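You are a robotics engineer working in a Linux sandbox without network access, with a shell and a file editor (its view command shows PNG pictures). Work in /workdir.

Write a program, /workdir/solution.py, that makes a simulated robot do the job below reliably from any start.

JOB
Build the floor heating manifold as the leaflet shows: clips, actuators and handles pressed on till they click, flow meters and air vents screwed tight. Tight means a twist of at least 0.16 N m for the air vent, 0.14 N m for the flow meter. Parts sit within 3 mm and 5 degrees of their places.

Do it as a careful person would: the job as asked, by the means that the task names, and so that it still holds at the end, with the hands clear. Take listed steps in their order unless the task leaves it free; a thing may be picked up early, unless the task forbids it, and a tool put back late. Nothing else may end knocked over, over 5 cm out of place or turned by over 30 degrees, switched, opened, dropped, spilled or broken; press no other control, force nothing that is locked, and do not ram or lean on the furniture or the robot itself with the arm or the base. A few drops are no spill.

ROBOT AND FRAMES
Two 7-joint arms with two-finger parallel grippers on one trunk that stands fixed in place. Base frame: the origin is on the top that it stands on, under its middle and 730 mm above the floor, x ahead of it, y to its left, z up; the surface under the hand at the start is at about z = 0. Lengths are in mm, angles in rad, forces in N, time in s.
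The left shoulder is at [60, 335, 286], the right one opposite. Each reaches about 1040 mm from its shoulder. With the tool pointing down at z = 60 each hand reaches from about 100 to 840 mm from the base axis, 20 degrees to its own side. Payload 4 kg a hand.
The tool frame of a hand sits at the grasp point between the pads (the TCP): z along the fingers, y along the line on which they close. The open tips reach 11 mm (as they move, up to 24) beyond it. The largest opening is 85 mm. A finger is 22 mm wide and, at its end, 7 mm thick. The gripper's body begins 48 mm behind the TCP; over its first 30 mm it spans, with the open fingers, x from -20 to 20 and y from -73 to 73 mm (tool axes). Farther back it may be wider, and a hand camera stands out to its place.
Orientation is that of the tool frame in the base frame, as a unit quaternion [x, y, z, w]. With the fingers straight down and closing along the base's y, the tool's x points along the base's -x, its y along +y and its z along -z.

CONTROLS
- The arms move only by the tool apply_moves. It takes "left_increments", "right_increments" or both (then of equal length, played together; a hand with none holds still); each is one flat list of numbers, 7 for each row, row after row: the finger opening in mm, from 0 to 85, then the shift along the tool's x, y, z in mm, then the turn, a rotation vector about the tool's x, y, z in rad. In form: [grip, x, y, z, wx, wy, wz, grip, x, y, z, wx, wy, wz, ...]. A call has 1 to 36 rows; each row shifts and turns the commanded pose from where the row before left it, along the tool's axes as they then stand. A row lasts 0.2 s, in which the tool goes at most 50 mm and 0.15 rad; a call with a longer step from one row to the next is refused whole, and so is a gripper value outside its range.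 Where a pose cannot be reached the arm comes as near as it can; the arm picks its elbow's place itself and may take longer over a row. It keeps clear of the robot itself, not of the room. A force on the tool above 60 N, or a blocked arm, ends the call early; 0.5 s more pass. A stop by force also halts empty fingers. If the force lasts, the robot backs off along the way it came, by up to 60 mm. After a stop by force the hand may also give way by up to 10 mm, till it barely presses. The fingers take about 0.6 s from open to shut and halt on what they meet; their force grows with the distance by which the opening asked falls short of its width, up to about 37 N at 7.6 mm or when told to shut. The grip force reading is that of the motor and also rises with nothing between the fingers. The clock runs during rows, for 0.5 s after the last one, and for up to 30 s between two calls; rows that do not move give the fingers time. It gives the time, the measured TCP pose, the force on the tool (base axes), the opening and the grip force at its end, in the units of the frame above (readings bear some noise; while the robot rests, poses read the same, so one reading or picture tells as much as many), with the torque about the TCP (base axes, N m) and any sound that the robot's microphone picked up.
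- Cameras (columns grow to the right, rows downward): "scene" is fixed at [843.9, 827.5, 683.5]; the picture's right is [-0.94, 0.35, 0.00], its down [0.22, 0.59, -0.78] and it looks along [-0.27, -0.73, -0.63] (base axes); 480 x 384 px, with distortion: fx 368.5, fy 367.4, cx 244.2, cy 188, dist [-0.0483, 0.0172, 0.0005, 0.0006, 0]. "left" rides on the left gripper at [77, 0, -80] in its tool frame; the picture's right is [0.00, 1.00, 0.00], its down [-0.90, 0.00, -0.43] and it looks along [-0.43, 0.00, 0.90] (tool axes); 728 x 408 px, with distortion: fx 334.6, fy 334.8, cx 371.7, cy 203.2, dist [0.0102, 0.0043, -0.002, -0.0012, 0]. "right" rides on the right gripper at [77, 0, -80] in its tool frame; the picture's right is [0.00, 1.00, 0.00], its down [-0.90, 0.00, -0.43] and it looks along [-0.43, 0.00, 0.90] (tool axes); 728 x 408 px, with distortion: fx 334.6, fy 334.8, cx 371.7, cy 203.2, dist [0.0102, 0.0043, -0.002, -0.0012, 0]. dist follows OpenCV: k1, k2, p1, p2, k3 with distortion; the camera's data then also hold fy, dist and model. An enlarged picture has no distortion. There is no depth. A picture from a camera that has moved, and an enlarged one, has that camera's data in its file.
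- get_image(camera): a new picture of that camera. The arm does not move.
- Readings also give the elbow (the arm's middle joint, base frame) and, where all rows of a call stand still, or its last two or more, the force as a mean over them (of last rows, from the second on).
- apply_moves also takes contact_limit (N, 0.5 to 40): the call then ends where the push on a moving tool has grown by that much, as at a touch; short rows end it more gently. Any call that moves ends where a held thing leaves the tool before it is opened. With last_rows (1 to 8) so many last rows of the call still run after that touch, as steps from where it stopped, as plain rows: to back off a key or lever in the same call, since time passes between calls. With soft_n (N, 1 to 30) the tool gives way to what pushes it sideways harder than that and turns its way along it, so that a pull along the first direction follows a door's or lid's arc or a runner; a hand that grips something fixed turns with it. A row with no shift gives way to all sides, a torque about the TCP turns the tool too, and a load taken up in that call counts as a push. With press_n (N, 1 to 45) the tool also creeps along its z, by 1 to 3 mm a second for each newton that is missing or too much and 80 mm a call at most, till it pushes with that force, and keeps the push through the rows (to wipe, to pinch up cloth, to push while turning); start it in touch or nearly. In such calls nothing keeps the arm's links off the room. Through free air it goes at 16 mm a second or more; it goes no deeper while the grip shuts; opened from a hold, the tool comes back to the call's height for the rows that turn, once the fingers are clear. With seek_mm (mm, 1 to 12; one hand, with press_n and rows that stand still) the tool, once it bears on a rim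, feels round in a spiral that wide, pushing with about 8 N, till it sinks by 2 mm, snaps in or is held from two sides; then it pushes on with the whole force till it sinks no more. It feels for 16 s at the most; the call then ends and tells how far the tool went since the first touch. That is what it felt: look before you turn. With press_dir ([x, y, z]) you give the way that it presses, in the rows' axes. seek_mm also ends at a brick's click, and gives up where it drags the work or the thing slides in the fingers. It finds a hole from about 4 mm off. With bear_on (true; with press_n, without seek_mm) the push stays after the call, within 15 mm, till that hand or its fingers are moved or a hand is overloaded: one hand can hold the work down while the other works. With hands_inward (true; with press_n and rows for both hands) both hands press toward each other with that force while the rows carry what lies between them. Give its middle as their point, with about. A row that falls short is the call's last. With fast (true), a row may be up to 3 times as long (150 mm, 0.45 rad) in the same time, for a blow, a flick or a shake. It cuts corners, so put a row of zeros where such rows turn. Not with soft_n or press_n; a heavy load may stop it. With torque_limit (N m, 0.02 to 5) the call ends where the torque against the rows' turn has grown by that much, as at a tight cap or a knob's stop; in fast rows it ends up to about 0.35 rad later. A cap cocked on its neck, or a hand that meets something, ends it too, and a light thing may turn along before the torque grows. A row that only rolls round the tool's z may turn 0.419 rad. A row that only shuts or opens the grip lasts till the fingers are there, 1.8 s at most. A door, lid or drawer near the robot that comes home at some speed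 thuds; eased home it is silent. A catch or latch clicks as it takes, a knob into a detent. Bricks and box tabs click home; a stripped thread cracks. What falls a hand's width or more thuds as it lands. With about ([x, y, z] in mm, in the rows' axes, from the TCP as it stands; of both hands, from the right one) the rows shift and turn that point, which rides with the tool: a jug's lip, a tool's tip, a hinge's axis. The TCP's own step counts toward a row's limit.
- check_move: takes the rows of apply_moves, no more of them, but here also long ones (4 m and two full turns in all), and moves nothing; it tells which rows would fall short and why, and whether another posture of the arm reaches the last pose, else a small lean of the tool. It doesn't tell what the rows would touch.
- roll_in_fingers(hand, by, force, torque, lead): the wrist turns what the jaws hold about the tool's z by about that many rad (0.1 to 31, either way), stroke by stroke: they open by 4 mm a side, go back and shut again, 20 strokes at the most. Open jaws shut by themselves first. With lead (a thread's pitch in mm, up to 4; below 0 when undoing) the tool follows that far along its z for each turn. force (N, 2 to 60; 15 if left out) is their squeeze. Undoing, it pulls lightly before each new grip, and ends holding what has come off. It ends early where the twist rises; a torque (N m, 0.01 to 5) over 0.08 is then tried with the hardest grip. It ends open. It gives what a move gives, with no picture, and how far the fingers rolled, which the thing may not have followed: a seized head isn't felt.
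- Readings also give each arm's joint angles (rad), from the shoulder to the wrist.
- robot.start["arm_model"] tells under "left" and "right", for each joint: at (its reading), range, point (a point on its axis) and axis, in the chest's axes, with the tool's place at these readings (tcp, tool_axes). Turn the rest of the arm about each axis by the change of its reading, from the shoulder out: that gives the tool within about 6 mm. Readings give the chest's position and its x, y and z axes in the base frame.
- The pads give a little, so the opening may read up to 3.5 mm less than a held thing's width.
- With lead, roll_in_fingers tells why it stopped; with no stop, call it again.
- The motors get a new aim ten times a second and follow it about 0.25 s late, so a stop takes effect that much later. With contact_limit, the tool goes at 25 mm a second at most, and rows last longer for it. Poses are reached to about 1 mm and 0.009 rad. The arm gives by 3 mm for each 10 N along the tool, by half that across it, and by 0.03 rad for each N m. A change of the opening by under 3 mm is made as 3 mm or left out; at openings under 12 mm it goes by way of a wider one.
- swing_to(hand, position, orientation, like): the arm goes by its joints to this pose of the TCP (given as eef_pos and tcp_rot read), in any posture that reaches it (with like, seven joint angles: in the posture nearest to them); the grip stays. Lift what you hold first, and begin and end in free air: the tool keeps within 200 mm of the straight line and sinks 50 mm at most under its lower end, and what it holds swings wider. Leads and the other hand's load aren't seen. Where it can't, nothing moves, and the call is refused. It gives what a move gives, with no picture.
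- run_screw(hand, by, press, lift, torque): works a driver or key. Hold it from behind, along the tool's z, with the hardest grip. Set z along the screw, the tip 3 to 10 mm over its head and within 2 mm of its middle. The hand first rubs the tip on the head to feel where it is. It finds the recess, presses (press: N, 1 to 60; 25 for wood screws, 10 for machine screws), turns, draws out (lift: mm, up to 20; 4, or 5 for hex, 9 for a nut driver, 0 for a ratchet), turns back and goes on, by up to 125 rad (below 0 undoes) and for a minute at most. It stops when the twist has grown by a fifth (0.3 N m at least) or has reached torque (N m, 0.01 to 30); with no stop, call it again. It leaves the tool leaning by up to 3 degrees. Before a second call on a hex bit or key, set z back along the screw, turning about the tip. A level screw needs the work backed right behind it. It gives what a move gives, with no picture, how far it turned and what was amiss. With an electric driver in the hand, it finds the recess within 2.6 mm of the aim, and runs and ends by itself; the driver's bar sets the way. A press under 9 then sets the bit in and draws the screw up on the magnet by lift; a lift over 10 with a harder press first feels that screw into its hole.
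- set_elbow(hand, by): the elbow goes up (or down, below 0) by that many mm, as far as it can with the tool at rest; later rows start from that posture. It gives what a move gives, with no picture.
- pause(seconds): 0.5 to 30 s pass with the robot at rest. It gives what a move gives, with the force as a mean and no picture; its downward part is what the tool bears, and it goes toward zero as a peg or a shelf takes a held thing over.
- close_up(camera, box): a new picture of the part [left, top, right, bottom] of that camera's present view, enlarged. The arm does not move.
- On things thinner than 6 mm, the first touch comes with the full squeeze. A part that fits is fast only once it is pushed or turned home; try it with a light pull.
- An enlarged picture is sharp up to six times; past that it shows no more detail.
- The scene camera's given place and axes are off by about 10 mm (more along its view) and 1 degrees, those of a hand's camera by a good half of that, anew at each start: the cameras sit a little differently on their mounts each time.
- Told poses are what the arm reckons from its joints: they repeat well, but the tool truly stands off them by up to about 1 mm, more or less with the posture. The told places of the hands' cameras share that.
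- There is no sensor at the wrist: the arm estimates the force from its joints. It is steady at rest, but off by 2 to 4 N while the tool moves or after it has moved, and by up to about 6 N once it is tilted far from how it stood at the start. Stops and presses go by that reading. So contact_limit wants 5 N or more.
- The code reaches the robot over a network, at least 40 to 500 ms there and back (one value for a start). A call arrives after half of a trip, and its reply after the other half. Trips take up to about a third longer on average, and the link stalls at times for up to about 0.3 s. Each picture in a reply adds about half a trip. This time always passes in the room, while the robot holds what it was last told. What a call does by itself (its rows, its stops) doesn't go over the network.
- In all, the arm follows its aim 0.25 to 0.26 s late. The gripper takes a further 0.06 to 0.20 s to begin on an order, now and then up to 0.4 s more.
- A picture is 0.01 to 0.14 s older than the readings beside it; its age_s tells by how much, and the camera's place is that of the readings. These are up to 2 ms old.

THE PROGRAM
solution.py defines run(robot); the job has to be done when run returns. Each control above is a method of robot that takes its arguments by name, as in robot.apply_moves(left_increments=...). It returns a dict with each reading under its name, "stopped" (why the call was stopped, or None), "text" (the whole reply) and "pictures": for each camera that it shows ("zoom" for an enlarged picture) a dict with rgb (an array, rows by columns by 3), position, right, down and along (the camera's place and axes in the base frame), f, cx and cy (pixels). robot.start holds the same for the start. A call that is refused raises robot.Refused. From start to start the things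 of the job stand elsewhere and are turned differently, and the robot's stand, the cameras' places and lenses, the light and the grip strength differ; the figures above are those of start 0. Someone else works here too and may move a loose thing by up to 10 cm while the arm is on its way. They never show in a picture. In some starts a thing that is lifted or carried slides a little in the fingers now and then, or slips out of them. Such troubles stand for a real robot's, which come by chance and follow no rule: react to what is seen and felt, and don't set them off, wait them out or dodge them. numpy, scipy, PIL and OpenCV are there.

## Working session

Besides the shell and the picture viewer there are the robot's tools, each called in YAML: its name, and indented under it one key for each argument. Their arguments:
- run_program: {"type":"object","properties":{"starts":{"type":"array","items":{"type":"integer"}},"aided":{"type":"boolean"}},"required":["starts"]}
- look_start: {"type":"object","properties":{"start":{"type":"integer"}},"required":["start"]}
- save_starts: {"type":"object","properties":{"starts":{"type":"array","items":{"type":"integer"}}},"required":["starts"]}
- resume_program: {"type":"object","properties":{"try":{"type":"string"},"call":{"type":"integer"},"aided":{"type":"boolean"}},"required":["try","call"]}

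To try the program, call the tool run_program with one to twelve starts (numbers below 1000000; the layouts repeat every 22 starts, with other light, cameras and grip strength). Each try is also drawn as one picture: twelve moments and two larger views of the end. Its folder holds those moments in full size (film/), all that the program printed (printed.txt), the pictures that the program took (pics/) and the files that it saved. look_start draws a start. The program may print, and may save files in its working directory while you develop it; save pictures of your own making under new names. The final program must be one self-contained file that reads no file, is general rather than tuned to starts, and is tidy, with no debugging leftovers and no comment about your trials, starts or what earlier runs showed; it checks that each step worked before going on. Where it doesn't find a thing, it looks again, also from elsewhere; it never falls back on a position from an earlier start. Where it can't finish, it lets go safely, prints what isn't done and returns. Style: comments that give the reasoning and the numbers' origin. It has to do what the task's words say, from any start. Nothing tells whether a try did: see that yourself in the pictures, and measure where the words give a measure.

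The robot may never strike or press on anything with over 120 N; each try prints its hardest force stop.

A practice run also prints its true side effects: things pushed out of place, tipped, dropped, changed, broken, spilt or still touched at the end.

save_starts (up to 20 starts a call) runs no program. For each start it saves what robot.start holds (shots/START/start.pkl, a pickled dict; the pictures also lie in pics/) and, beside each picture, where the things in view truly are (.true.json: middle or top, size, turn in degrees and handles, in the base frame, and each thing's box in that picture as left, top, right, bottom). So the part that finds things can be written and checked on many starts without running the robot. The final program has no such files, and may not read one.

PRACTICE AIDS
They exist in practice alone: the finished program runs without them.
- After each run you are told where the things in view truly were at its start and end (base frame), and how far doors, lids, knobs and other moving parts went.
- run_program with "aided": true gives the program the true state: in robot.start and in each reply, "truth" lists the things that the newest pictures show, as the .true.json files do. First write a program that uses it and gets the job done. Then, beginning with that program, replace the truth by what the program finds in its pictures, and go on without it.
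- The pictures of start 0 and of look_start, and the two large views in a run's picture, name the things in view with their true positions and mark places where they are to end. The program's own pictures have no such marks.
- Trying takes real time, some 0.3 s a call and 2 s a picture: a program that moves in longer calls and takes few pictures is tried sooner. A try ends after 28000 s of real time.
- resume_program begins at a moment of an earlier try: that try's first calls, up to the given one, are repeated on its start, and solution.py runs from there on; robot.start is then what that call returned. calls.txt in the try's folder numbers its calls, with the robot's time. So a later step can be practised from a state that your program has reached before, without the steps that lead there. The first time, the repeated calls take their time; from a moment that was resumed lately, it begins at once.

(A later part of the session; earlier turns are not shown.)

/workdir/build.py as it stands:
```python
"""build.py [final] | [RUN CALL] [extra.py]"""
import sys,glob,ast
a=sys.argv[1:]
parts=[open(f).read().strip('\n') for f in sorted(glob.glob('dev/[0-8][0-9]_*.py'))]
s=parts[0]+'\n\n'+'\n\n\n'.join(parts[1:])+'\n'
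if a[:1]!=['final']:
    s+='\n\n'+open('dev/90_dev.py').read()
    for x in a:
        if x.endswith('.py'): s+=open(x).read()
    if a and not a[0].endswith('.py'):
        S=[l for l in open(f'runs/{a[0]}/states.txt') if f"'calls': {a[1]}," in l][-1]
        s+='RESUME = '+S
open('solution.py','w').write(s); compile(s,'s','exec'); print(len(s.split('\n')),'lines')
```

```bash
cd /workdir && python3 build.py final && cp solution.py old/final_038.py && cp -r dev old/dev_038 && wc -l solution.py && python3 -m py_compile solution.py && grep -n -i -E "open\(|pickle|truth|debug|start [0-9]|trial" solution.py | head -20; tail -30 solution.py
```

```text
2279 lines
2278 solution.py
428:    def open(self):
813:    # Most parts lie on a side, so most trial poses do; the others lean any way.  The best of them
880:    rng, trials, sure = np.random.default_rng(0), list(rivals), list(known)
888:                    trials += things
891:    for thing in sorted(trials, key=lambda t: -t.quality):
2130:        trials = [Thing(carrier.kind, carrier.T @ shift(x)) for x in (0, -2, 2)]
2131:        shares = [fit(trial, [view], (2, 1.5, 1, 0.7, 0.5, 0.5), np.array([1.5, 1.5, 0.2, 0.001, 0.001, 0.002]), others) for trial in trials]
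2132:        return trials[np.argmax(np.add(shares, (0.05, 0, 0)))].T @ place
            self.persist(seat, lambda: self.mount(self.fetch(seat), seat))
            self.to_do.remove(seat)
            if any(arm.popped for arm in self.arms):  # a clip was heard to let go
                for clip in (s for s in SEATS if s.kind is CLIP and s not in self.to_do):
                    self.persist(clip, lambda: self.press_again(clip))
                for arm in self.arms:
                    arm.popped = False

    def leave(self):
        """Puts down what a hand may still hold, and takes both hands away."""
        with contextlib.suppress(Stuck, self.robot.Refused):
            if any(arm.load for arm in self.arms):
                self.recover()
        for arm in self.arms:
            with contextlib.suppress(Stuck):
                if arm.load:  # no free place was found, so it is set on whatever lies below
                    arm.slide(raised(arm.aim, MAT_TOP - arm.aim[2, 3]), 4, contact_limit=6)
                    self.let_go(arm, 60)
                self.park(arm)


def run(robot):
    job = Job(robot)
    try:
        job.work()
    except Hopeless as why:
        print(why)
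    job.leave()
    undone = [BARS[colour].name for colour in job.bars_to_do] + [str(seat) for seat in job.to_do]
    print('Not done: ' + '; '.join(undone) if undone else 'The manifold is built.')
```

```bash
cd /workdir; ls
```

```text
__pycache__
build.py
ctx.sh
dev
lg.sh
mounts.sh
old
pics
runs
shots
show.py
solution.py
start0
t17.sh
t3.sh
tool_mont.py
v
```

```bash
cd /workdir && cmp solution.py old/final_038.py && echo same
```

```text
same
```

run_program:
  starts: [94,63,44,45,48,51,52,53,54,55]

```text
start 94: the program ran to its end; ended at 2557 s after 840 calls; force stops 0; side effects: none; picture: runs/038_start94/film.png
truly, at the start (base frame, mm): flow bar middle [511.0, -29.0, 52.0], turned 45.0 degrees; dial thermometer middle [795.0, 170.0, 36.0], turned 45.0 degrees; return bar middle [558.0, -76.0, 52.0], turned 45.0 degrees; dial thermometer middle [746.0, 121.0, 36.0], turned 45.0 degrees; saddle clip middle [388.0, -233.0, 24.0], turned 65.0 degrees; saddle clip middle [205.0, -343.0, 17.0], turned -128.0 degrees; saddle clip middle [294.0, -246.0, 24.0], turned 78.0 degrees; saddle clip middle [227.0, -293.0, 29.0], turned 45.0 degrees; flow meter middle [685.0, 186.0, 26.0], turned 150.0 degrees; flow meter middle [913.0, 229.0, 11.0], turned 162.0 degrees; flow meter middle [710.0, -10.0, 11.0], turned -38.0 degrees; flow meter middle [805.0, 255.0, 26.0], turned 84.0 degrees; air vent middle [626.0, 161.0, 30.0], turned 150.0 degrees; air vent middle [743.0, 308.0, 30.0], turned 81.0 degrees; loop actuator middle [278.0, -150.0, 34.0], turned -155.0 degrees; loop actuator middle [172.0, -237.0, 34.0], turned 160.0 degrees
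truly, at the end (base frame, mm): flow bar middle [387.0, 95.0, 63.0], turned 45.0 degrees; dial thermometer middle [305.0, 14.0, 96.0], turned -128.0 degrees; return bar middle [455.0, 28.0, 63.0], turned 45.0 degrees; dial thermometer middle [374.0, -54.0, 96.0], turned -127.0 degrees; saddle clip middle [329.0, 37.0, 69.0], turned -135.0 degrees; saddle clip middle [552.0, 125.0, 69.0], turned -135.0 degrees; saddle clip middle [396.0, -31.0, 69.0], turned 45.0 degrees; saddle clip middle [484.0, 193.0, 69.0], turned 45.0 degrees; flow meter middle [459.0, 168.0, 109.0], turned 79.0 degrees; flow meter middle [353.0, 61.0, 109.0], turned 64.0 degrees; flow meter middle [424.0, 132.0, 109.0], turned 50.0 degrees; flow meter middle [389.0, 97.0, 109.0], turned 65.0 degrees; air vent middle [509.0, 217.0, 106.0], turned 91.0 degrees; air vent middle [577.0, 151.0, 106.0], turned 138.0 degrees; loop actuator middle [492.0, 65.0, 106.0], turned -57.0 degrees; loop actuator middle [457.0, 30.0, 106.0], turned -68.0 degrees
survey: done
clearing: done
flow bar: done
return bar: done
clip at -110 mm on the flow bar: done
clip at 110 mm on the flow bar: done
clip at -110 mm on the return bar: done
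clip at 110 mm on the return bar: done
flow meter at 75 mm on the flow bar: done
flow meter at 25 mm on the flow bar: done
flow meter at -25 mm on the flow bar: done
flow meter at -75 mm on the flow bar: done
air vent at 145 mm on the flow bar: done
air vent at 145 mm on the return bar: done
actuator at 75 mm on the return bar: done
actuator at 25 mm on the return bar: done
actuator at -25 mm on the return bar: done
actuator at -75 mm on the return bar: done
red handle at -193 mm on the flow bar: done
blue handle at -193 mm on the return bar: done
red thermometer at -143 mm on the flow bar: done
blue thermometer at -143 mm on the return bar: done
The manifold is built.

start 63: the program ran to its end; ended at 2681 s after 920 calls; force stops 0; side effects: none; picture: runs/038_start63/film.png
truly, at the start (base frame, mm): flow bar middle [582.0, 40.0, 52.0], turned 90.0 degrees; dial thermometer middle [642.0, 383.0, 36.0], turned 90.0 degrees; return bar middle [648.0, 40.0, 52.0], turned 90.0 degrees; dial thermometer middle [642.0, 313.0, 36.0], turned 90.0 degrees; saddle clip middle [688.0, -225.0, 21.0], turned 21.0 degrees; saddle clip middle [585.0, -200.0, 24.0], turned 75.0 degrees; saddle clip middle [684.0, -393.0, 18.0], turned -90.0 degrees; saddle clip middle [568.0, -347.0, 29.0], turned 90.0 degrees; flow meter middle [531.0, 261.0, 26.0], turned -123.0 degrees; flow meter middle [555.0, 490.0, 11.0], turned 104.0 degrees; flow meter middle [438.0, 291.0, 26.0], turned 148.0 degrees; flow meter middle [435.0, 349.0, 26.0], turned 67.0 degrees; air vent middle [404.0, 478.0, 21.0], turned 91.0 degrees; air vent middle [409.0, 412.0, 30.0], turned -4.0 degrees; loop actuator middle [485.0, -222.0, 40.0], turned 90.0 degrees; loop actuator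 middle [506.0, -317.0, 34.0], turned 93.0 degrees
truly, at the end (base frame, mm): flow bar middle [406.0, 42.0, 63.0], turned 90.0 degrees; dial thermometer middle [407.0, -74.0, 96.0], turned 85.0 degrees; return bar middle [502.0, 41.0, 63.0], turned 90.0 degrees; dial thermometer middle [502.0, -75.0, 96.0], turned 94.0 degrees; saddle clip middle [503.0, -42.0, 69.0], turned -90.0 degrees; saddle clip middle [407.0, 178.0, 69.0], turned 90.0 degrees; saddle clip middle [503.0, 178.0, 69.0], turned -90.0 degrees; saddle clip middle [407.0, -42.0, 69.0], turned 90.0 degrees; flow meter middle [406.0, -6.0, 109.0], turned 43.0 degrees; flow meter middle [406.0, 144.0, 109.0], turned -70.0 degrees; flow meter middle [406.0, 44.0, 109.0], turned 147.0 degrees; flow meter middle [406.0, 94.0, 109.0], turned -96.0 degrees; air vent middle [502.0, 213.0, 106.0], turned 74.0 degrees; air vent middle [406.0, 214.0, 106.0], turned 77.0 degrees; loop actuator middle [502.0, 143.0, 106.0], turned 97.0 degrees; loop actuator middle [502.0, 93.0, 106.0], turned -99.0 degrees
survey: done
clearing: done
flow bar: the flow bar slipped out of the fingers
flow bar: done
return bar: done
clip at -110 mm on the flow bar: done
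clip at 110 mm on the flow bar: done
clip at -110 mm on the return bar: done
clip at 110 mm on the return bar: done
flow meter at 75 mm on the flow bar: done
flow meter at 25 mm on the flow bar: done
flow meter at -25 mm on the flow bar: done
flow meter at -75 mm on the flow bar: done
air vent at 145 mm on the flow bar: done
air vent at 145 mm on the return bar: the air vent slipped out of the fingers
air vent at 145 mm on the return bar: the air vent slipped out of the fingers
air vent at 145 mm on the return bar: done
actuator at 75 mm on the return bar: done
actuator at 25 mm on the return bar: something is in the way of the actuator
actuator at 25 mm on the return bar: done
actuator at -25 mm on the return bar: done
actuator at -75 mm on the return bar: done
red handle at -193 mm on the flow bar: done
blue handle at -193 mm on the return bar: done
red thermometer at -143 mm on the flow bar: done
blue thermometer at -143 mm on the return bar: done
The manifold is built.

start 44: the program ran to its end; ended at 2351 s after 806 calls; force stops 0; side effects: none; picture: runs/038_start44/film.png
truly, at the start (base frame, mm): flow bar middle [582.0, 40.0, 52.0], turned 90.0 degrees; dial thermometer middle [642.0, 383.0, 36.0], turned 90.0 degrees; return bar middle [648.0, 40.0, 52.0], turned 90.0 degrees; dial thermometer middle [642.0, 313.0, 36.0], turned 90.0 degrees; saddle clip middle [623.0, -399.0, 22.0], turned 18.0 degrees; saddle clip middle [692.0, -389.0, 9.0], turned 155.0 degrees; saddle clip middle [593.0, -297.0, 24.0], turned -21.0 degrees; saddle clip middle [672.0, -190.0, 24.0], turned 29.0 degrees; flow meter middle [333.0, 303.0, 11.0], turned 172.0 degrees; flow meter middle [508.0, 519.0, 11.0], turned -48.0 degrees; flow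 meter middle [421.0, 269.0, 26.0], turned -43.0 degrees; flow meter middle [413.0, 416.0, 26.0], turned -175.0 degrees; air vent middle [554.0, 279.0, 30.0], turned -159.0 degrees; air vent middle [477.0, 402.0, 30.0], turned -158.0 degrees; loop actuator middle [485.0, -222.0, 40.0], turned 90.0 degrees; loop actuator middle [497.0, -414.0, 19.0], turned -87.0 degrees
truly, at the end (base frame, mm): flow bar middle [407.0, 42.0, 63.0], turned 90.0 degrees; dial thermometer middle [407.0, -73.0, 96.0], turned 97.0 degrees; return bar middle [503.0, 41.0, 63.0], turned 90.0 degrees; dial thermometer middle [504.0, -74.0, 96.0], turned 98.0 degrees; saddle clip middle [503.0, 178.0, 69.0], turned 90.0 degrees; saddle clip middle [407.0, 178.0, 69.0], turned -90.0 degrees; saddle clip middle [406.0, -42.0, 69.0], turned -90.0 degrees; saddle clip middle [502.0, -42.0, 69.0], turned 90.0 degrees; flow meter middle [407.0, -6.0, 109.0], turned -13.0 degrees; flow meter middle [406.0, 144.0, 109.0], turned 37.0 degrees; flow meter middle [407.0, 44.0, 109.0], turned -161.0 degrees; flow meter middle [406.0, 94.0, 109.0], turned 134.0 degrees; air vent middle [406.0, 214.0, 106.0], turned 123.0 degrees; air vent middle [502.0, 214.0, 106.0], turned 108.0 degrees; loop actuator middle [502.0, 94.0, 106.0], turned 92.0 degrees; loop actuator middle [503.0, -6.0, 106.0], turned 24.0 degrees
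survey: done
clearing: done
flow bar: done
return bar: done
clip at -110 mm on the flow bar: done
clip at 110 mm on the flow bar: done
clip at -110 mm on the return bar: done
clip at 110 mm on the return bar: done
flow meter at 75 mm on the flow bar: done
flow meter at 25 mm on the flow bar: done
flow meter at -25 mm on the flow bar: done
flow meter at -75 mm on the flow bar: done
air vent at 145 mm on the flow bar: done
air vent at 145 mm on the return bar: done
actuator at 75 mm on the return bar: done
actuator at 25 mm on the return bar: done
actuator at -25 mm on the return bar: done
actuator at -75 mm on the return bar: done
red handle at -193 mm on the flow bar: done
blue handle at -193 mm on the return bar: done
red thermometer at -143 mm on the flow bar: done
blue thermometer at -143 mm on the return bar: done
The manifold is built.

start 45: the program ran to its end; ended at 2371 s after 795 calls; force stops 0; side effects: none; picture: runs/038_start45/film.png
truly, at the start (base frame, mm): flow bar middle [582.0, 40.0, 52.0], turned 90.0 degrees; dial thermometer middle [642.0, 383.0, 36.0], turned 90.0 degrees; return bar middle [648.0, 40.0, 52.0], turned 90.0 degrees; dial thermometer middle [642.0, 313.0, 36.0], turned 90.0 degrees; saddle clip middle [600.0, -190.0, 24.0], turned -30.0 degrees; saddle clip middle [675.0, -411.0, 14.0], turned -22.0 degrees; saddle clip middle [621.0, -296.0, 24.0], turned 172.0 degrees; saddle clip middle [571.0, -251.0, 24.0], turned -102.0 degrees; flow meter middle [552.0, 310.0, 26.0], turned -91.0 degrees; flow meter middle [639.0, 441.0, 26.0], turned -21.0 degrees; flow meter middle [468.0, 250.0, 28.0], turned 100.0 degrees; flow meter middle [582.0, 434.0, 26.0], turned 81.0 degrees; air vent middle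 [529.0, 256.0, 30.0], turned -135.0 degrees; air vent middle [512.0, 369.0, 30.0], turned 59.0 degrees; loop actuator middle [395.0, -139.0, 34.0], turned 74.0 degrees; loop actuator middle [477.0, -353.0, 34.0], turned 92.0 degrees
truly, at the end (base frame, mm): flow bar middle [407.0, 41.0, 63.0], turned 90.0 degrees; dial thermometer middle [408.0, -75.0, 96.0], turned 90.0 degrees; return bar middle [503.0, 42.0, 63.0], turned 90.0 degrees; dial thermometer middle [503.0, -74.0, 96.0], turned 87.0 degrees; saddle clip middle [406.0, -42.0, 69.0], turned -90.0 degrees; saddle clip middle [502.0, 178.0, 69.0], turned 90.0 degrees; saddle clip middle [406.0, 178.0, 69.0], turned -90.0 degrees; saddle clip middle [502.0, -42.0, 69.0], turned -90.0 degrees; flow meter middle [406.0, 94.0, 109.0], turned 143.0 degrees; flow meter middle [407.0, -6.0, 109.0], turned 58.0 degrees; flow meter middle [406.0, 144.0, 109.0], turned 78.0 degrees; flow meter middle [407.0, 44.0, 109.0], turned 66.0 degrees; air vent middle [406.0, 214.0, 106.0], turned 119.0 degrees; air vent middle [502.0, 214.0, 106.0], turned 48.0 degrees; loop actuator middle [502.0, 144.0, 106.0], turned 101.0 degrees; loop actuator middle [503.0, 44.0, 106.0], turned -70.0 degrees
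survey: done
clearing: done
flow bar: done
return bar: done
clip at -110 mm on the flow bar: done
clip at 110 mm on the flow bar: done
clip at -110 mm on the return bar: done
clip at 110 mm on the return bar: done
flow meter at 75 mm on the flow bar: done
flow meter at 25 mm on the flow bar: the flow meter slipped out of the fingers
flow meter at 25 mm on the flow bar: done
flow meter at -25 mm on the flow bar: done
flow meter at -75 mm on the flow bar: done
air vent at 145 mm on the flow bar: done
air vent at 145 mm on the return bar: done
actuator at 75 mm on the return bar: done
actuator at 25 mm on the return bar: the actuator slipped out of the fingers
actuator at 25 mm on the return bar: done
actuator at -25 mm on the return bar: done
actuator at -75 mm on the return bar: done
red handle at -193 mm on the flow bar: done
blue handle at -193 mm on the return bar: done
red thermometer at -143 mm on the flow bar: done
blue thermometer at -143 mm on the return bar: done
The manifold is built.

start 48: the program ran to its end; ended at 2406 s after 820 calls; force stops 0; side effects: none; picture: runs/038_start48/film.png
truly, at the start (base frame, mm): flow bar middle [582.0, 40.0, 52.0], turned 90.0 degrees; dial thermometer middle [642.0, 383.0, 36.0], turned 90.0 degrees; return bar middle [648.0, 40.0, 52.0], turned 90.0 degrees; dial thermometer middle [642.0, 313.0, 36.0], turned 90.0 degrees; saddle clip middle [617.0, -292.0, 24.0], turned 83.0 degrees; saddle clip middle [682.0, -289.0, 21.0], turned 53.0 degrees; saddle clip middle [528.0, -310.0, 24.0], turned -132.0 degrees; saddle clip middle [538.0, -400.0, 22.0], turned 174.0 degrees; flow meter middle [561.0, 324.0, 26.0], turned 150.0 degrees; flow meter middle [423.0, 324.0, 26.0], turned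 -24.0 degrees; flow meter middle [652.0, 255.0, 26.0], turned -55.0 degrees; flow meter middle [364.0, 348.0, 23.0], turned -106.0 degrees; air vent middle [543.0, 274.0, 30.0], turned -168.0 degrees; air vent middle [473.0, 330.0, 30.0], turned -96.0 degrees; loop actuator middle [472.0, -210.0, 34.0], turned 122.0 degrees; loop actuator middle [415.0, -154.0, 34.0], turned 33.0 degrees
truly, at the end (base frame, mm): flow bar middle [406.0, 40.0, 63.0], turned 90.0 degrees; dial thermometer middle [407.0, -76.0, 96.0], turned 88.0 degrees; return bar middle [502.0, 41.0, 63.0], turned 90.0 degrees; dial thermometer middle [502.0, -75.0, 96.0], turned 92.0 degrees; saddle clip middle [406.0, 178.0, 69.0], turned -90.0 degrees; saddle clip middle [502.0, -42.0, 69.0], turned -90.0 degrees; saddle clip middle [406.0, -42.0, 69.0], turned -90.0 degrees; saddle clip middle [502.0, 178.0, 69.0], turned 90.0 degrees; flow meter middle [406.0, 93.0, 109.0], turned -176.0 degrees; flow meter middle [406.0, 43.0, 109.0], turned 124.0 degrees; flow meter middle [407.0, -7.0, 109.0], turned 129.0 degrees; flow meter middle [406.0, 143.0, 109.0], turned 36.0 degrees; air vent middle [405.0, 213.0, 106.0], turned 109.0 degrees; air vent middle [502.0, 214.0, 106.0], turned 65.0 degrees; loop actuator middle [502.0, 44.0, 106.0], turned -44.0 degrees; loop actuator middle [502.0, 144.0, 106.0], turned -93.0 degrees
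survey: done
clearing: done
flow bar: done
return bar: done
clip at -110 mm on the flow bar: done
clip at 110 mm on the flow bar: done
clip at -110 mm on the return bar: done
clip at 110 mm on the return bar: done
flow meter at 75 mm on the flow bar: done
flow meter at 25 mm on the flow bar: done
flow meter at -25 mm on the flow bar: done
flow meter at -75 mm on the flow bar: done
air vent at 145 mm on the flow bar: done
air vent at 145 mm on the return bar: done
actuator at 75 mm on the return bar: done
actuator at 25 mm on the return bar: done
actuator at -25 mm on the return bar: done
actuator at -75 mm on the return bar: done
red handle at -193 mm on the flow bar: done
blue handle at -193 mm on the return bar: done
red thermometer at -143 mm on the flow bar: done
blue thermometer at -143 mm on the return bar: done
The manifold is built.

start 51: the program ran to its end; ended at 2469 s after 780 calls; force stops 0; side effects: none; picture: runs/038_start51/film.png
truly, at the start (base frame, mm): flow bar middle [582.0, -10.0, 52.0], turned 90.0 degrees; dial thermometer middle [642.0, 333.0, 36.0], turned 90.0 degrees; return bar middle [648.0, -10.0, 52.0], turned 90.0 degrees; dial thermometer middle [642.0, 263.0, 36.0], turned 90.0 degrees; saddle clip middle [692.0, -376.0, 20.0], turned 3.0 degrees; saddle clip middle [668.0, -254.0, 24.0], turned -32.0 degrees; saddle clip middle [568.0, -347.0, 29.0], turned 90.0 degrees; saddle clip middle [605.0, -403.0, 24.0], turned 142.0 degrees; flow meter middle [523.0, 226.0, 26.0], turned 20.0 degrees; flow meter middle [371.0, 327.0, 26.0], turned -110.0 degrees; flow meter middle [445.0, 427.0, 21.0], turned 111.0 degrees; flow meter middle [492.0, 387.0, 26.0], turned 23.0 degrees; air vent middle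 [419.0, 253.0, 30.0], turned -58.0 degrees; air vent middle [553.0, 306.0, 30.0], turned 23.0 degrees; loop actuator middle [371.0, -280.0, 34.0], turned -24.0 degrees; loop actuator middle [443.0, -196.0, 34.0], turned 145.0 degrees
truly, at the end (base frame, mm): flow bar middle [407.0, -9.0, 63.0], turned 90.0 degrees; dial thermometer middle [407.0, -125.0, 96.0], turned -102.0 degrees; return bar middle [503.0, -8.0, 63.0], turned 90.0 degrees; dial thermometer middle [503.0, -125.0, 96.0], turned 81.0 degrees; saddle clip middle [503.0, -92.0, 69.0], turned -90.0 degrees; saddle clip middle [503.0, 128.0, 69.0], turned -90.0 degrees; saddle clip middle [407.0, -92.0, 69.0], turned 90.0 degrees; saddle clip middle [407.0, 128.0, 69.0], turned -90.0 degrees; flow meter middle [407.0, -56.0, 109.0], turned 77.0 degrees; flow meter middle [406.0, 44.0, 109.0], turned 78.0 degrees; flow meter middle [407.0, -6.0, 109.0], turned 45.0 degrees; flow meter middle [406.0, 94.0, 109.0], turned 1.0 degrees; air vent middle [502.0, 164.0, 106.0], turned 34.0 degrees; air vent middle [406.0, 164.0, 106.0], turned 120.0 degrees; loop actuator middle [503.0, -56.0, 106.0], turned -69.0 degrees; loop actuator middle [502.0, 94.0, 106.0], turned 106.0 degrees
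survey: done
clearing: done
flow bar: done
return bar: done
clip at -110 mm on the flow bar: done
clip at 110 mm on the flow bar: done
clip at -110 mm on the return bar: done
clip at 110 mm on the return bar: done
flow meter at 75 mm on the flow bar: done
flow meter at 25 mm on the flow bar: done
flow meter at -25 mm on the flow bar: done
flow meter at -75 mm on the flow bar: done
air vent at 145 mm on the flow bar: done
air vent at 145 mm on the return bar: done
actuator at 75 mm on the return bar: done
actuator at 25 mm on the return bar: done
actuator at -25 mm on the return bar: done
actuator at -75 mm on the return bar: done
red handle at -193 mm on the flow bar: done
blue handle at -193 mm on the return bar: done
red thermometer at -143 mm on the flow bar: the red thermometer does not find its seat
red thermometer at -143 mm on the flow bar: done
blue thermometer at -143 mm on the return bar: done
The manifold is built.

start 52: the program ran to its end; ended at 2425 s after 802 calls; force stops 0; side effects: none; picture: runs/038_start52/film.png
truly, at the start (base frame, mm): flow bar middle [582.0, -10.0, 52.0], turned 90.0 degrees; dial thermometer middle [642.0, 333.0, 36.0], turned 90.0 degrees; return bar middle [648.0, -10.0, 52.0], turned 90.0 degrees; dial thermometer middle [642.0, 263.0, 36.0], turned 90.0 degrees; saddle clip middle [568.0, -247.0, 29.0], turned 90.0 degrees; saddle clip middle [581.0, -331.0, 24.0], turned -169.0 degrees; saddle clip middle [648.0, -368.0, 24.0], turned -117.0 degrees; saddle clip middle [530.0, -423.0, 24.0], turned -136.0 degrees; flow meter middle [256.0, 369.0, 11.0], turned 161.0 degrees; flow meter middle [657.0, 463.0, 11.0], turned -94.0 degrees; flow meter middle [381.0, 257.0, 26.0], turned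 60.0 degrees; flow meter middle [574.0, 372.0, 26.0], turned -149.0 degrees; air vent middle [549.0, 282.0, 30.0], turned -14.0 degrees; air vent middle [513.0, 382.0, 30.0], turned -123.0 degrees; loop actuator middle [469.0, -241.0, 34.0], turned -63.0 degrees; loop actuator middle [479.0, -305.0, 34.0], turned -157.0 degrees
truly, at the end (base frame, mm): flow bar middle [406.0, -9.0, 63.0], turned 90.0 degrees; dial thermometer middle [407.0, -125.0, 96.0], turned 97.0 degrees; return bar middle [502.0, -8.0, 63.0], turned 90.0 degrees; dial thermometer middle [502.0, -123.0, 96.0], turned 93.0 degrees; saddle clip middle [406.0, -92.0, 69.0], turned 90.0 degrees; saddle clip middle [502.0, -92.0, 69.0], turned -90.0 degrees; saddle clip middle [406.0, 128.0, 69.0], turned -90.0 degrees; saddle clip middle [502.0, 128.0, 69.0], turned -90.0 degrees; flow meter middle [407.0, -56.0, 109.0], turned -103.0 degrees; flow meter middle [406.0, -6.0, 109.0], turned -136.0 degrees; flow meter middle [406.0, 44.0, 109.0], turned 0.0 degrees; flow meter middle [406.0, 94.0, 109.0], turned 63.0 degrees; air vent middle [502.0, 164.0, 106.0], turned 31.0 degrees; air vent middle [406.0, 164.0, 106.0], turned 122.0 degrees; loop actuator middle [502.0, 94.0, 106.0], turned -43.0 degrees; loop actuator middle [502.0, -6.0, 106.0], turned -112.0 degrees
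survey: done
clearing: done
flow bar: done
return bar: done
clip at -110 mm on the flow bar: done
clip at 110 mm on the flow bar: done
clip at -110 mm on the return bar: done
clip at 110 mm on the return bar: done
flow meter at 75 mm on the flow bar: done
flow meter at 25 mm on the flow bar: done
flow meter at -25 mm on the flow bar: done
flow meter at -75 mm on the flow bar: done
air vent at 145 mm on the flow bar: done
air vent at 145 mm on the return bar: done
actuator at 75 mm on the return bar: done
actuator at 25 mm on the return bar: done
actuator at -25 mm on the return bar: done
actuator at -75 mm on the return bar: done
red handle at -193 mm on the flow bar: done
blue handle at -193 mm on the return bar: done
red thermometer at -143 mm on the flow bar: done
blue thermometer at -143 mm on the return bar: done
The manifold is built.

start 53: the program ran to its end; ended at 2500 s after 764 calls; force stops 0; side effects: none; picture: runs/038_start53/film.png
truly, at the start (base frame, mm): flow bar middle [582.0, 40.0, 52.0], turned 90.0 degrees; dial thermometer middle [642.0, 383.0, 36.0], turned 90.0 degrees; return bar middle [648.0, 40.0, 52.0], turned 90.0 degrees; dial thermometer middle [642.0, 313.0, 36.0], turned 90.0 degrees; saddle clip middle [568.0, -321.0, 24.0], turned -105.0 degrees; saddle clip middle [531.0, -402.0, 17.0], turned -47.0 degrees; saddle clip middle [630.0, -209.0, 24.0], turned 163.0 degrees; saddle clip middle [631.0, -323.0, 24.0], turned -60.0 degrees; flow meter middle [546.0, 269.0, 26.0], turned 8.0 degrees; flow meter middle [447.0, 379.0, 26.0], turned 83.0 degrees; flow meter middle [483.0, 248.0, 26.0], turned -152.0 degrees; flow meter middle [392.0, 353.0, 26.0], turned 40.0 degrees; air vent middle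 [392.0, 460.0, 30.0], turned -163.0 degrees; air vent middle [535.0, 408.0, 30.0], turned -127.0 degrees; loop actuator middle [525.0, -178.0, 34.0], turned -14.0 degrees; loop actuator middle [485.0, -302.0, 40.0], turned 90.0 degrees
truly, at the end (base frame, mm): flow bar middle [407.0, 42.0, 63.0], turned 90.0 degrees; dial thermometer middle [408.0, -74.0, 96.0], turned 92.0 degrees; return bar middle [502.0, 42.0, 63.0], turned 90.0 degrees; dial thermometer middle [503.0, -74.0, 96.0], turned 95.0 degrees; saddle clip middle [406.0, 178.0, 69.0], turned -90.0 degrees; saddle clip middle [502.0, -42.0, 69.0], turned -90.0 degrees; saddle clip middle [502.0, 178.0, 69.0], turned -90.0 degrees; saddle clip middle [406.0, -42.0, 69.0], turned -90.0 degrees; flow meter middle [407.0, 44.0, 109.0], turned 68.0 degrees; flow meter middle [407.0, -6.0, 109.0], turned 117.0 degrees; flow meter middle [406.0, 144.0, 109.0], turned 49.0 degrees; flow meter middle [406.0, 94.0, 109.0], turned 42.0 degrees; air vent middle [502.0, 214.0, 106.0], turned 85.0 degrees; air vent middle [406.0, 214.0, 106.0], turned 82.0 degrees; loop actuator middle [502.0, 144.0, 106.0], turned -86.0 degrees; loop actuator middle [502.0, 44.0, 106.0], turned 94.0 degrees
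survey: done
clearing: done
flow bar: done
return bar: done
clip at -110 mm on the flow bar: done
clip at 110 mm on the flow bar: done
clip at -110 mm on the return bar: done
clip at 110 mm on the return bar: done
flow meter at 75 mm on the flow bar: done
flow meter at 25 mm on the flow bar: done
flow meter at -25 mm on the flow bar: done
flow meter at -75 mm on the flow bar: done
air vent at 145 mm on the flow bar: done
air vent at 145 mm on the return bar: done
actuator at 75 mm on the return bar: done
actuator at 25 mm on the return bar: done
actuator at -25 mm on the return bar: done
actuator at -75 mm on the return bar: done
red handle at -193 mm on the flow bar: done
blue handle at -193 mm on the return bar: done
red thermometer at -143 mm on the flow bar: done
blue thermometer at -143 mm on the return bar: done
The manifold is built.

start 54: the program ran to its end; ended at 2143 s after 715 calls; force stops 0; side effects: none; picture: runs/038_start54/film.png
truly, at the start (base frame, mm): flow bar middle [582.0, -60.0, 52.0], turned 90.0 degrees; dial thermometer middle [642.0, 283.0, 36.0], turned 90.0 degrees; return bar middle [648.0, -60.0, 52.0], turned 90.0 degrees; dial thermometer middle [642.0, 213.0, 36.0], turned 90.0 degrees; saddle clip middle [628.0, -341.0, 24.0], turned 41.0 degrees; saddle clip middle [540.0, -345.0, 24.0], turned -24.0 degrees; saddle clip middle [568.0, -397.0, 29.0], turned 90.0 degrees; saddle clip middle [688.0, -372.0, 24.0], turned 11.0 degrees; flow meter middle [363.0, 211.0, 26.0], turned 157.0 degrees; flow meter middle [556.0, 357.0, 26.0], turned 76.0 degrees; flow meter middle [670.0, 351.0, 25.0], turned -170.0 degrees; flow meter middle [504.0, 282.0, 26.0], turned 157.0 degrees; air vent middle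 [432.0, 205.0, 30.0], turned -1.0 degrees; air vent middle [412.0, 325.0, 30.0], turned 46.0 degrees; loop actuator middle [485.0, -322.0, 40.0], turned 90.0 degrees; loop actuator middle [485.0, -402.0, 40.0], turned 90.0 degrees
truly, at the end (base frame, mm): flow bar middle [407.0, -59.0, 63.0], turned 90.0 degrees; dial thermometer middle [407.0, -174.0, 96.0], turned 95.0 degrees; return bar middle [503.0, -59.0, 63.0], turned 90.0 degrees; dial thermometer middle [503.0, -175.0, 96.0], turned 88.0 degrees; saddle clip middle [502.0, -142.0, 69.0], turned -90.0 degrees; saddle clip middle [406.0, 78.0, 69.0], turned -90.0 degrees; saddle clip middle [406.0, -142.0, 69.0], turned 91.0 degrees; saddle clip middle [502.0, 78.0, 69.0], turned -90.0 degrees; flow meter middle [407.0, -106.0, 109.0], turned 148.0 degrees; flow meter middle [407.0, -56.0, 109.0], turned 50.0 degrees; flow meter middle [406.0, 44.0, 109.0], turned 162.0 degrees; flow meter middle [406.0, -6.0, 109.0], turned 134.0 degrees; air vent middle [502.0, 113.0, 106.0], turned 50.0 degrees; air vent middle [406.0, 114.0, 106.0], turned 41.0 degrees; loop actuator middle [502.0, -7.0, 106.0], turned 92.0 degrees; loop actuator middle [503.0, -57.0, 106.0], turned 83.0 degrees
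survey: done
clearing: done
flow bar: done
return bar: done
clip at -110 mm on the flow bar: done
clip at 110 mm on the flow bar: done
clip at -110 mm on the return bar: done
clip at 110 mm on the return bar: done
flow meter at 75 mm on the flow bar: done
flow meter at 25 mm on the flow bar: done
flow meter at -25 mm on the flow bar: done
flow meter at -75 mm on the flow bar: done
air vent at 145 mm on the flow bar: done
air vent at 145 mm on the return bar: done
actuator at 75 mm on the return bar: done
actuator at 25 mm on the return bar: done
actuator at -25 mm on the return bar: done
actuator at -75 mm on the return bar: done
red handle at -193 mm on the flow bar: done
blue handle at -193 mm on the return bar: done
red thermometer at -143 mm on the flow bar: done
blue thermometer at -143 mm on the return bar: done
The manifold is built.

start 55: the program ran to its end; ended at 2553 s after 806 calls; force stops 0; side effects: none; picture: runs/038_start55/film.png
truly, at the start (base frame, mm): flow bar middle [582.0, 40.0, 52.0], turned 90.0 degrees; dial thermometer middle [642.0, 383.0, 36.0], turned 90.0 degrees; return bar middle [648.0, 40.0, 52.0], turned 90.0 degrees; dial thermometer middle [642.0, 313.0, 36.0], turned 90.0 degrees; saddle clip middle [552.0, -245.0, 24.0], turned 146.0 degrees; saddle clip middle [692.0, -370.0, 17.0], turned -51.0 degrees; saddle clip middle [558.0, -318.0, 24.0], turned -179.0 degrees; saddle clip middle [592.0, -400.0, 17.0], turned -79.0 degrees; flow meter middle [385.0, 470.0, 21.0], turned 124.0 degrees; flow meter middle [385.0, 424.0, 26.0], turned 49.0 degrees; flow meter middle [261.0, 347.0, 11.0], turned 161.0 degrees; flow meter middle [492.0, 445.0, 26.0], turned 136.0 degrees; air vent middle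 [528.0, 328.0, 30.0], turned -140.0 degrees; air vent middle [534.0, 391.0, 30.0], turned 119.0 degrees; loop actuator middle [500.0, -354.0, 34.0], turned -180.0 degrees; loop actuator middle [484.0, -269.0, 34.0], turned 170.0 degrees
truly, at the end (base frame, mm): flow bar middle [406.0, 41.0, 63.0], turned 90.0 degrees; dial thermometer middle [406.0, -75.0, 96.0], turned 95.0 degrees; return bar middle [502.0, 42.0, 63.0], turned 90.0 degrees; dial thermometer middle [501.0, -74.0, 96.0], turned 93.0 degrees; saddle clip middle [406.0, 179.0, 69.0], turned -90.0 degrees; saddle clip middle [502.0, 179.0, 69.0], turned -90.0 degrees; saddle clip middle [407.0, -41.0, 69.0], turned -90.0 degrees; saddle clip middle [503.0, -41.0, 69.0], turned -90.0 degrees; flow meter middle [406.0, 94.0, 109.0], turned 75.0 degrees; flow meter middle [406.0, 44.0, 109.0], turned 77.0 degrees; flow meter middle [406.0, 144.0, 109.0], turned 40.0 degrees; flow meter middle [406.0, -6.0, 109.0], turned 16.0 degrees; air vent middle [406.0, 214.0, 106.0], turned 92.0 degrees; air vent middle [502.0, 214.0, 106.0], turned 1.0 degrees; loop actuator middle [502.0, 44.0, 106.0], turned -77.0 degrees; loop actuator middle [502.0, 94.0, 106.0], turned -108.0 degrees
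survey: done
clearing: done
flow bar: done
return bar: done
clip at -110 mm on the flow bar: done
clip at 110 mm on the flow bar: done
clip at -110 mm on the return bar: done
clip at 110 mm on the return bar: done
flow meter at 75 mm on the flow bar: done
flow meter at 25 mm on the flow bar: done
flow meter at -25 mm on the flow bar: done
flow meter at -75 mm on the flow bar: done
air vent at 145 mm on the flow bar: the hand met something on its way down to the air vent
air vent at 145 mm on the flow bar: done
air vent at 145 mm on the return bar: done
actuator at 75 mm on the return bar: done
actuator at 25 mm on the return bar: done
actuator at -25 mm on the return bar: done
actuator at -75 mm on the return bar: done
red handle at -193 mm on the flow bar: done
blue handle at -193 mm on the return bar: done
red thermometer at -143 mm on the flow bar: done
blue thermometer at -143 mm on the return bar: done
The manifold is built.
```

```bash
cd /workdir && cmp solution.py old/final_038.py && echo same && ls runs/038_start63 runs/038_start63/film && ls runs/038_start63/pics | wc -l
```

```text
same
runs/038_start63:
calls.txt
film
film.png
pics
printed.txt
solution.py

runs/038_start63/film:
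00_0s.png
01_62s.png
02_142s.png
03_251s.png
04_393s.png
05_548s.png
06_873s.png
07_1218s.png
08_1508s.png
09_1900s.png
10_2225s.png
11_2681s.png
504
```

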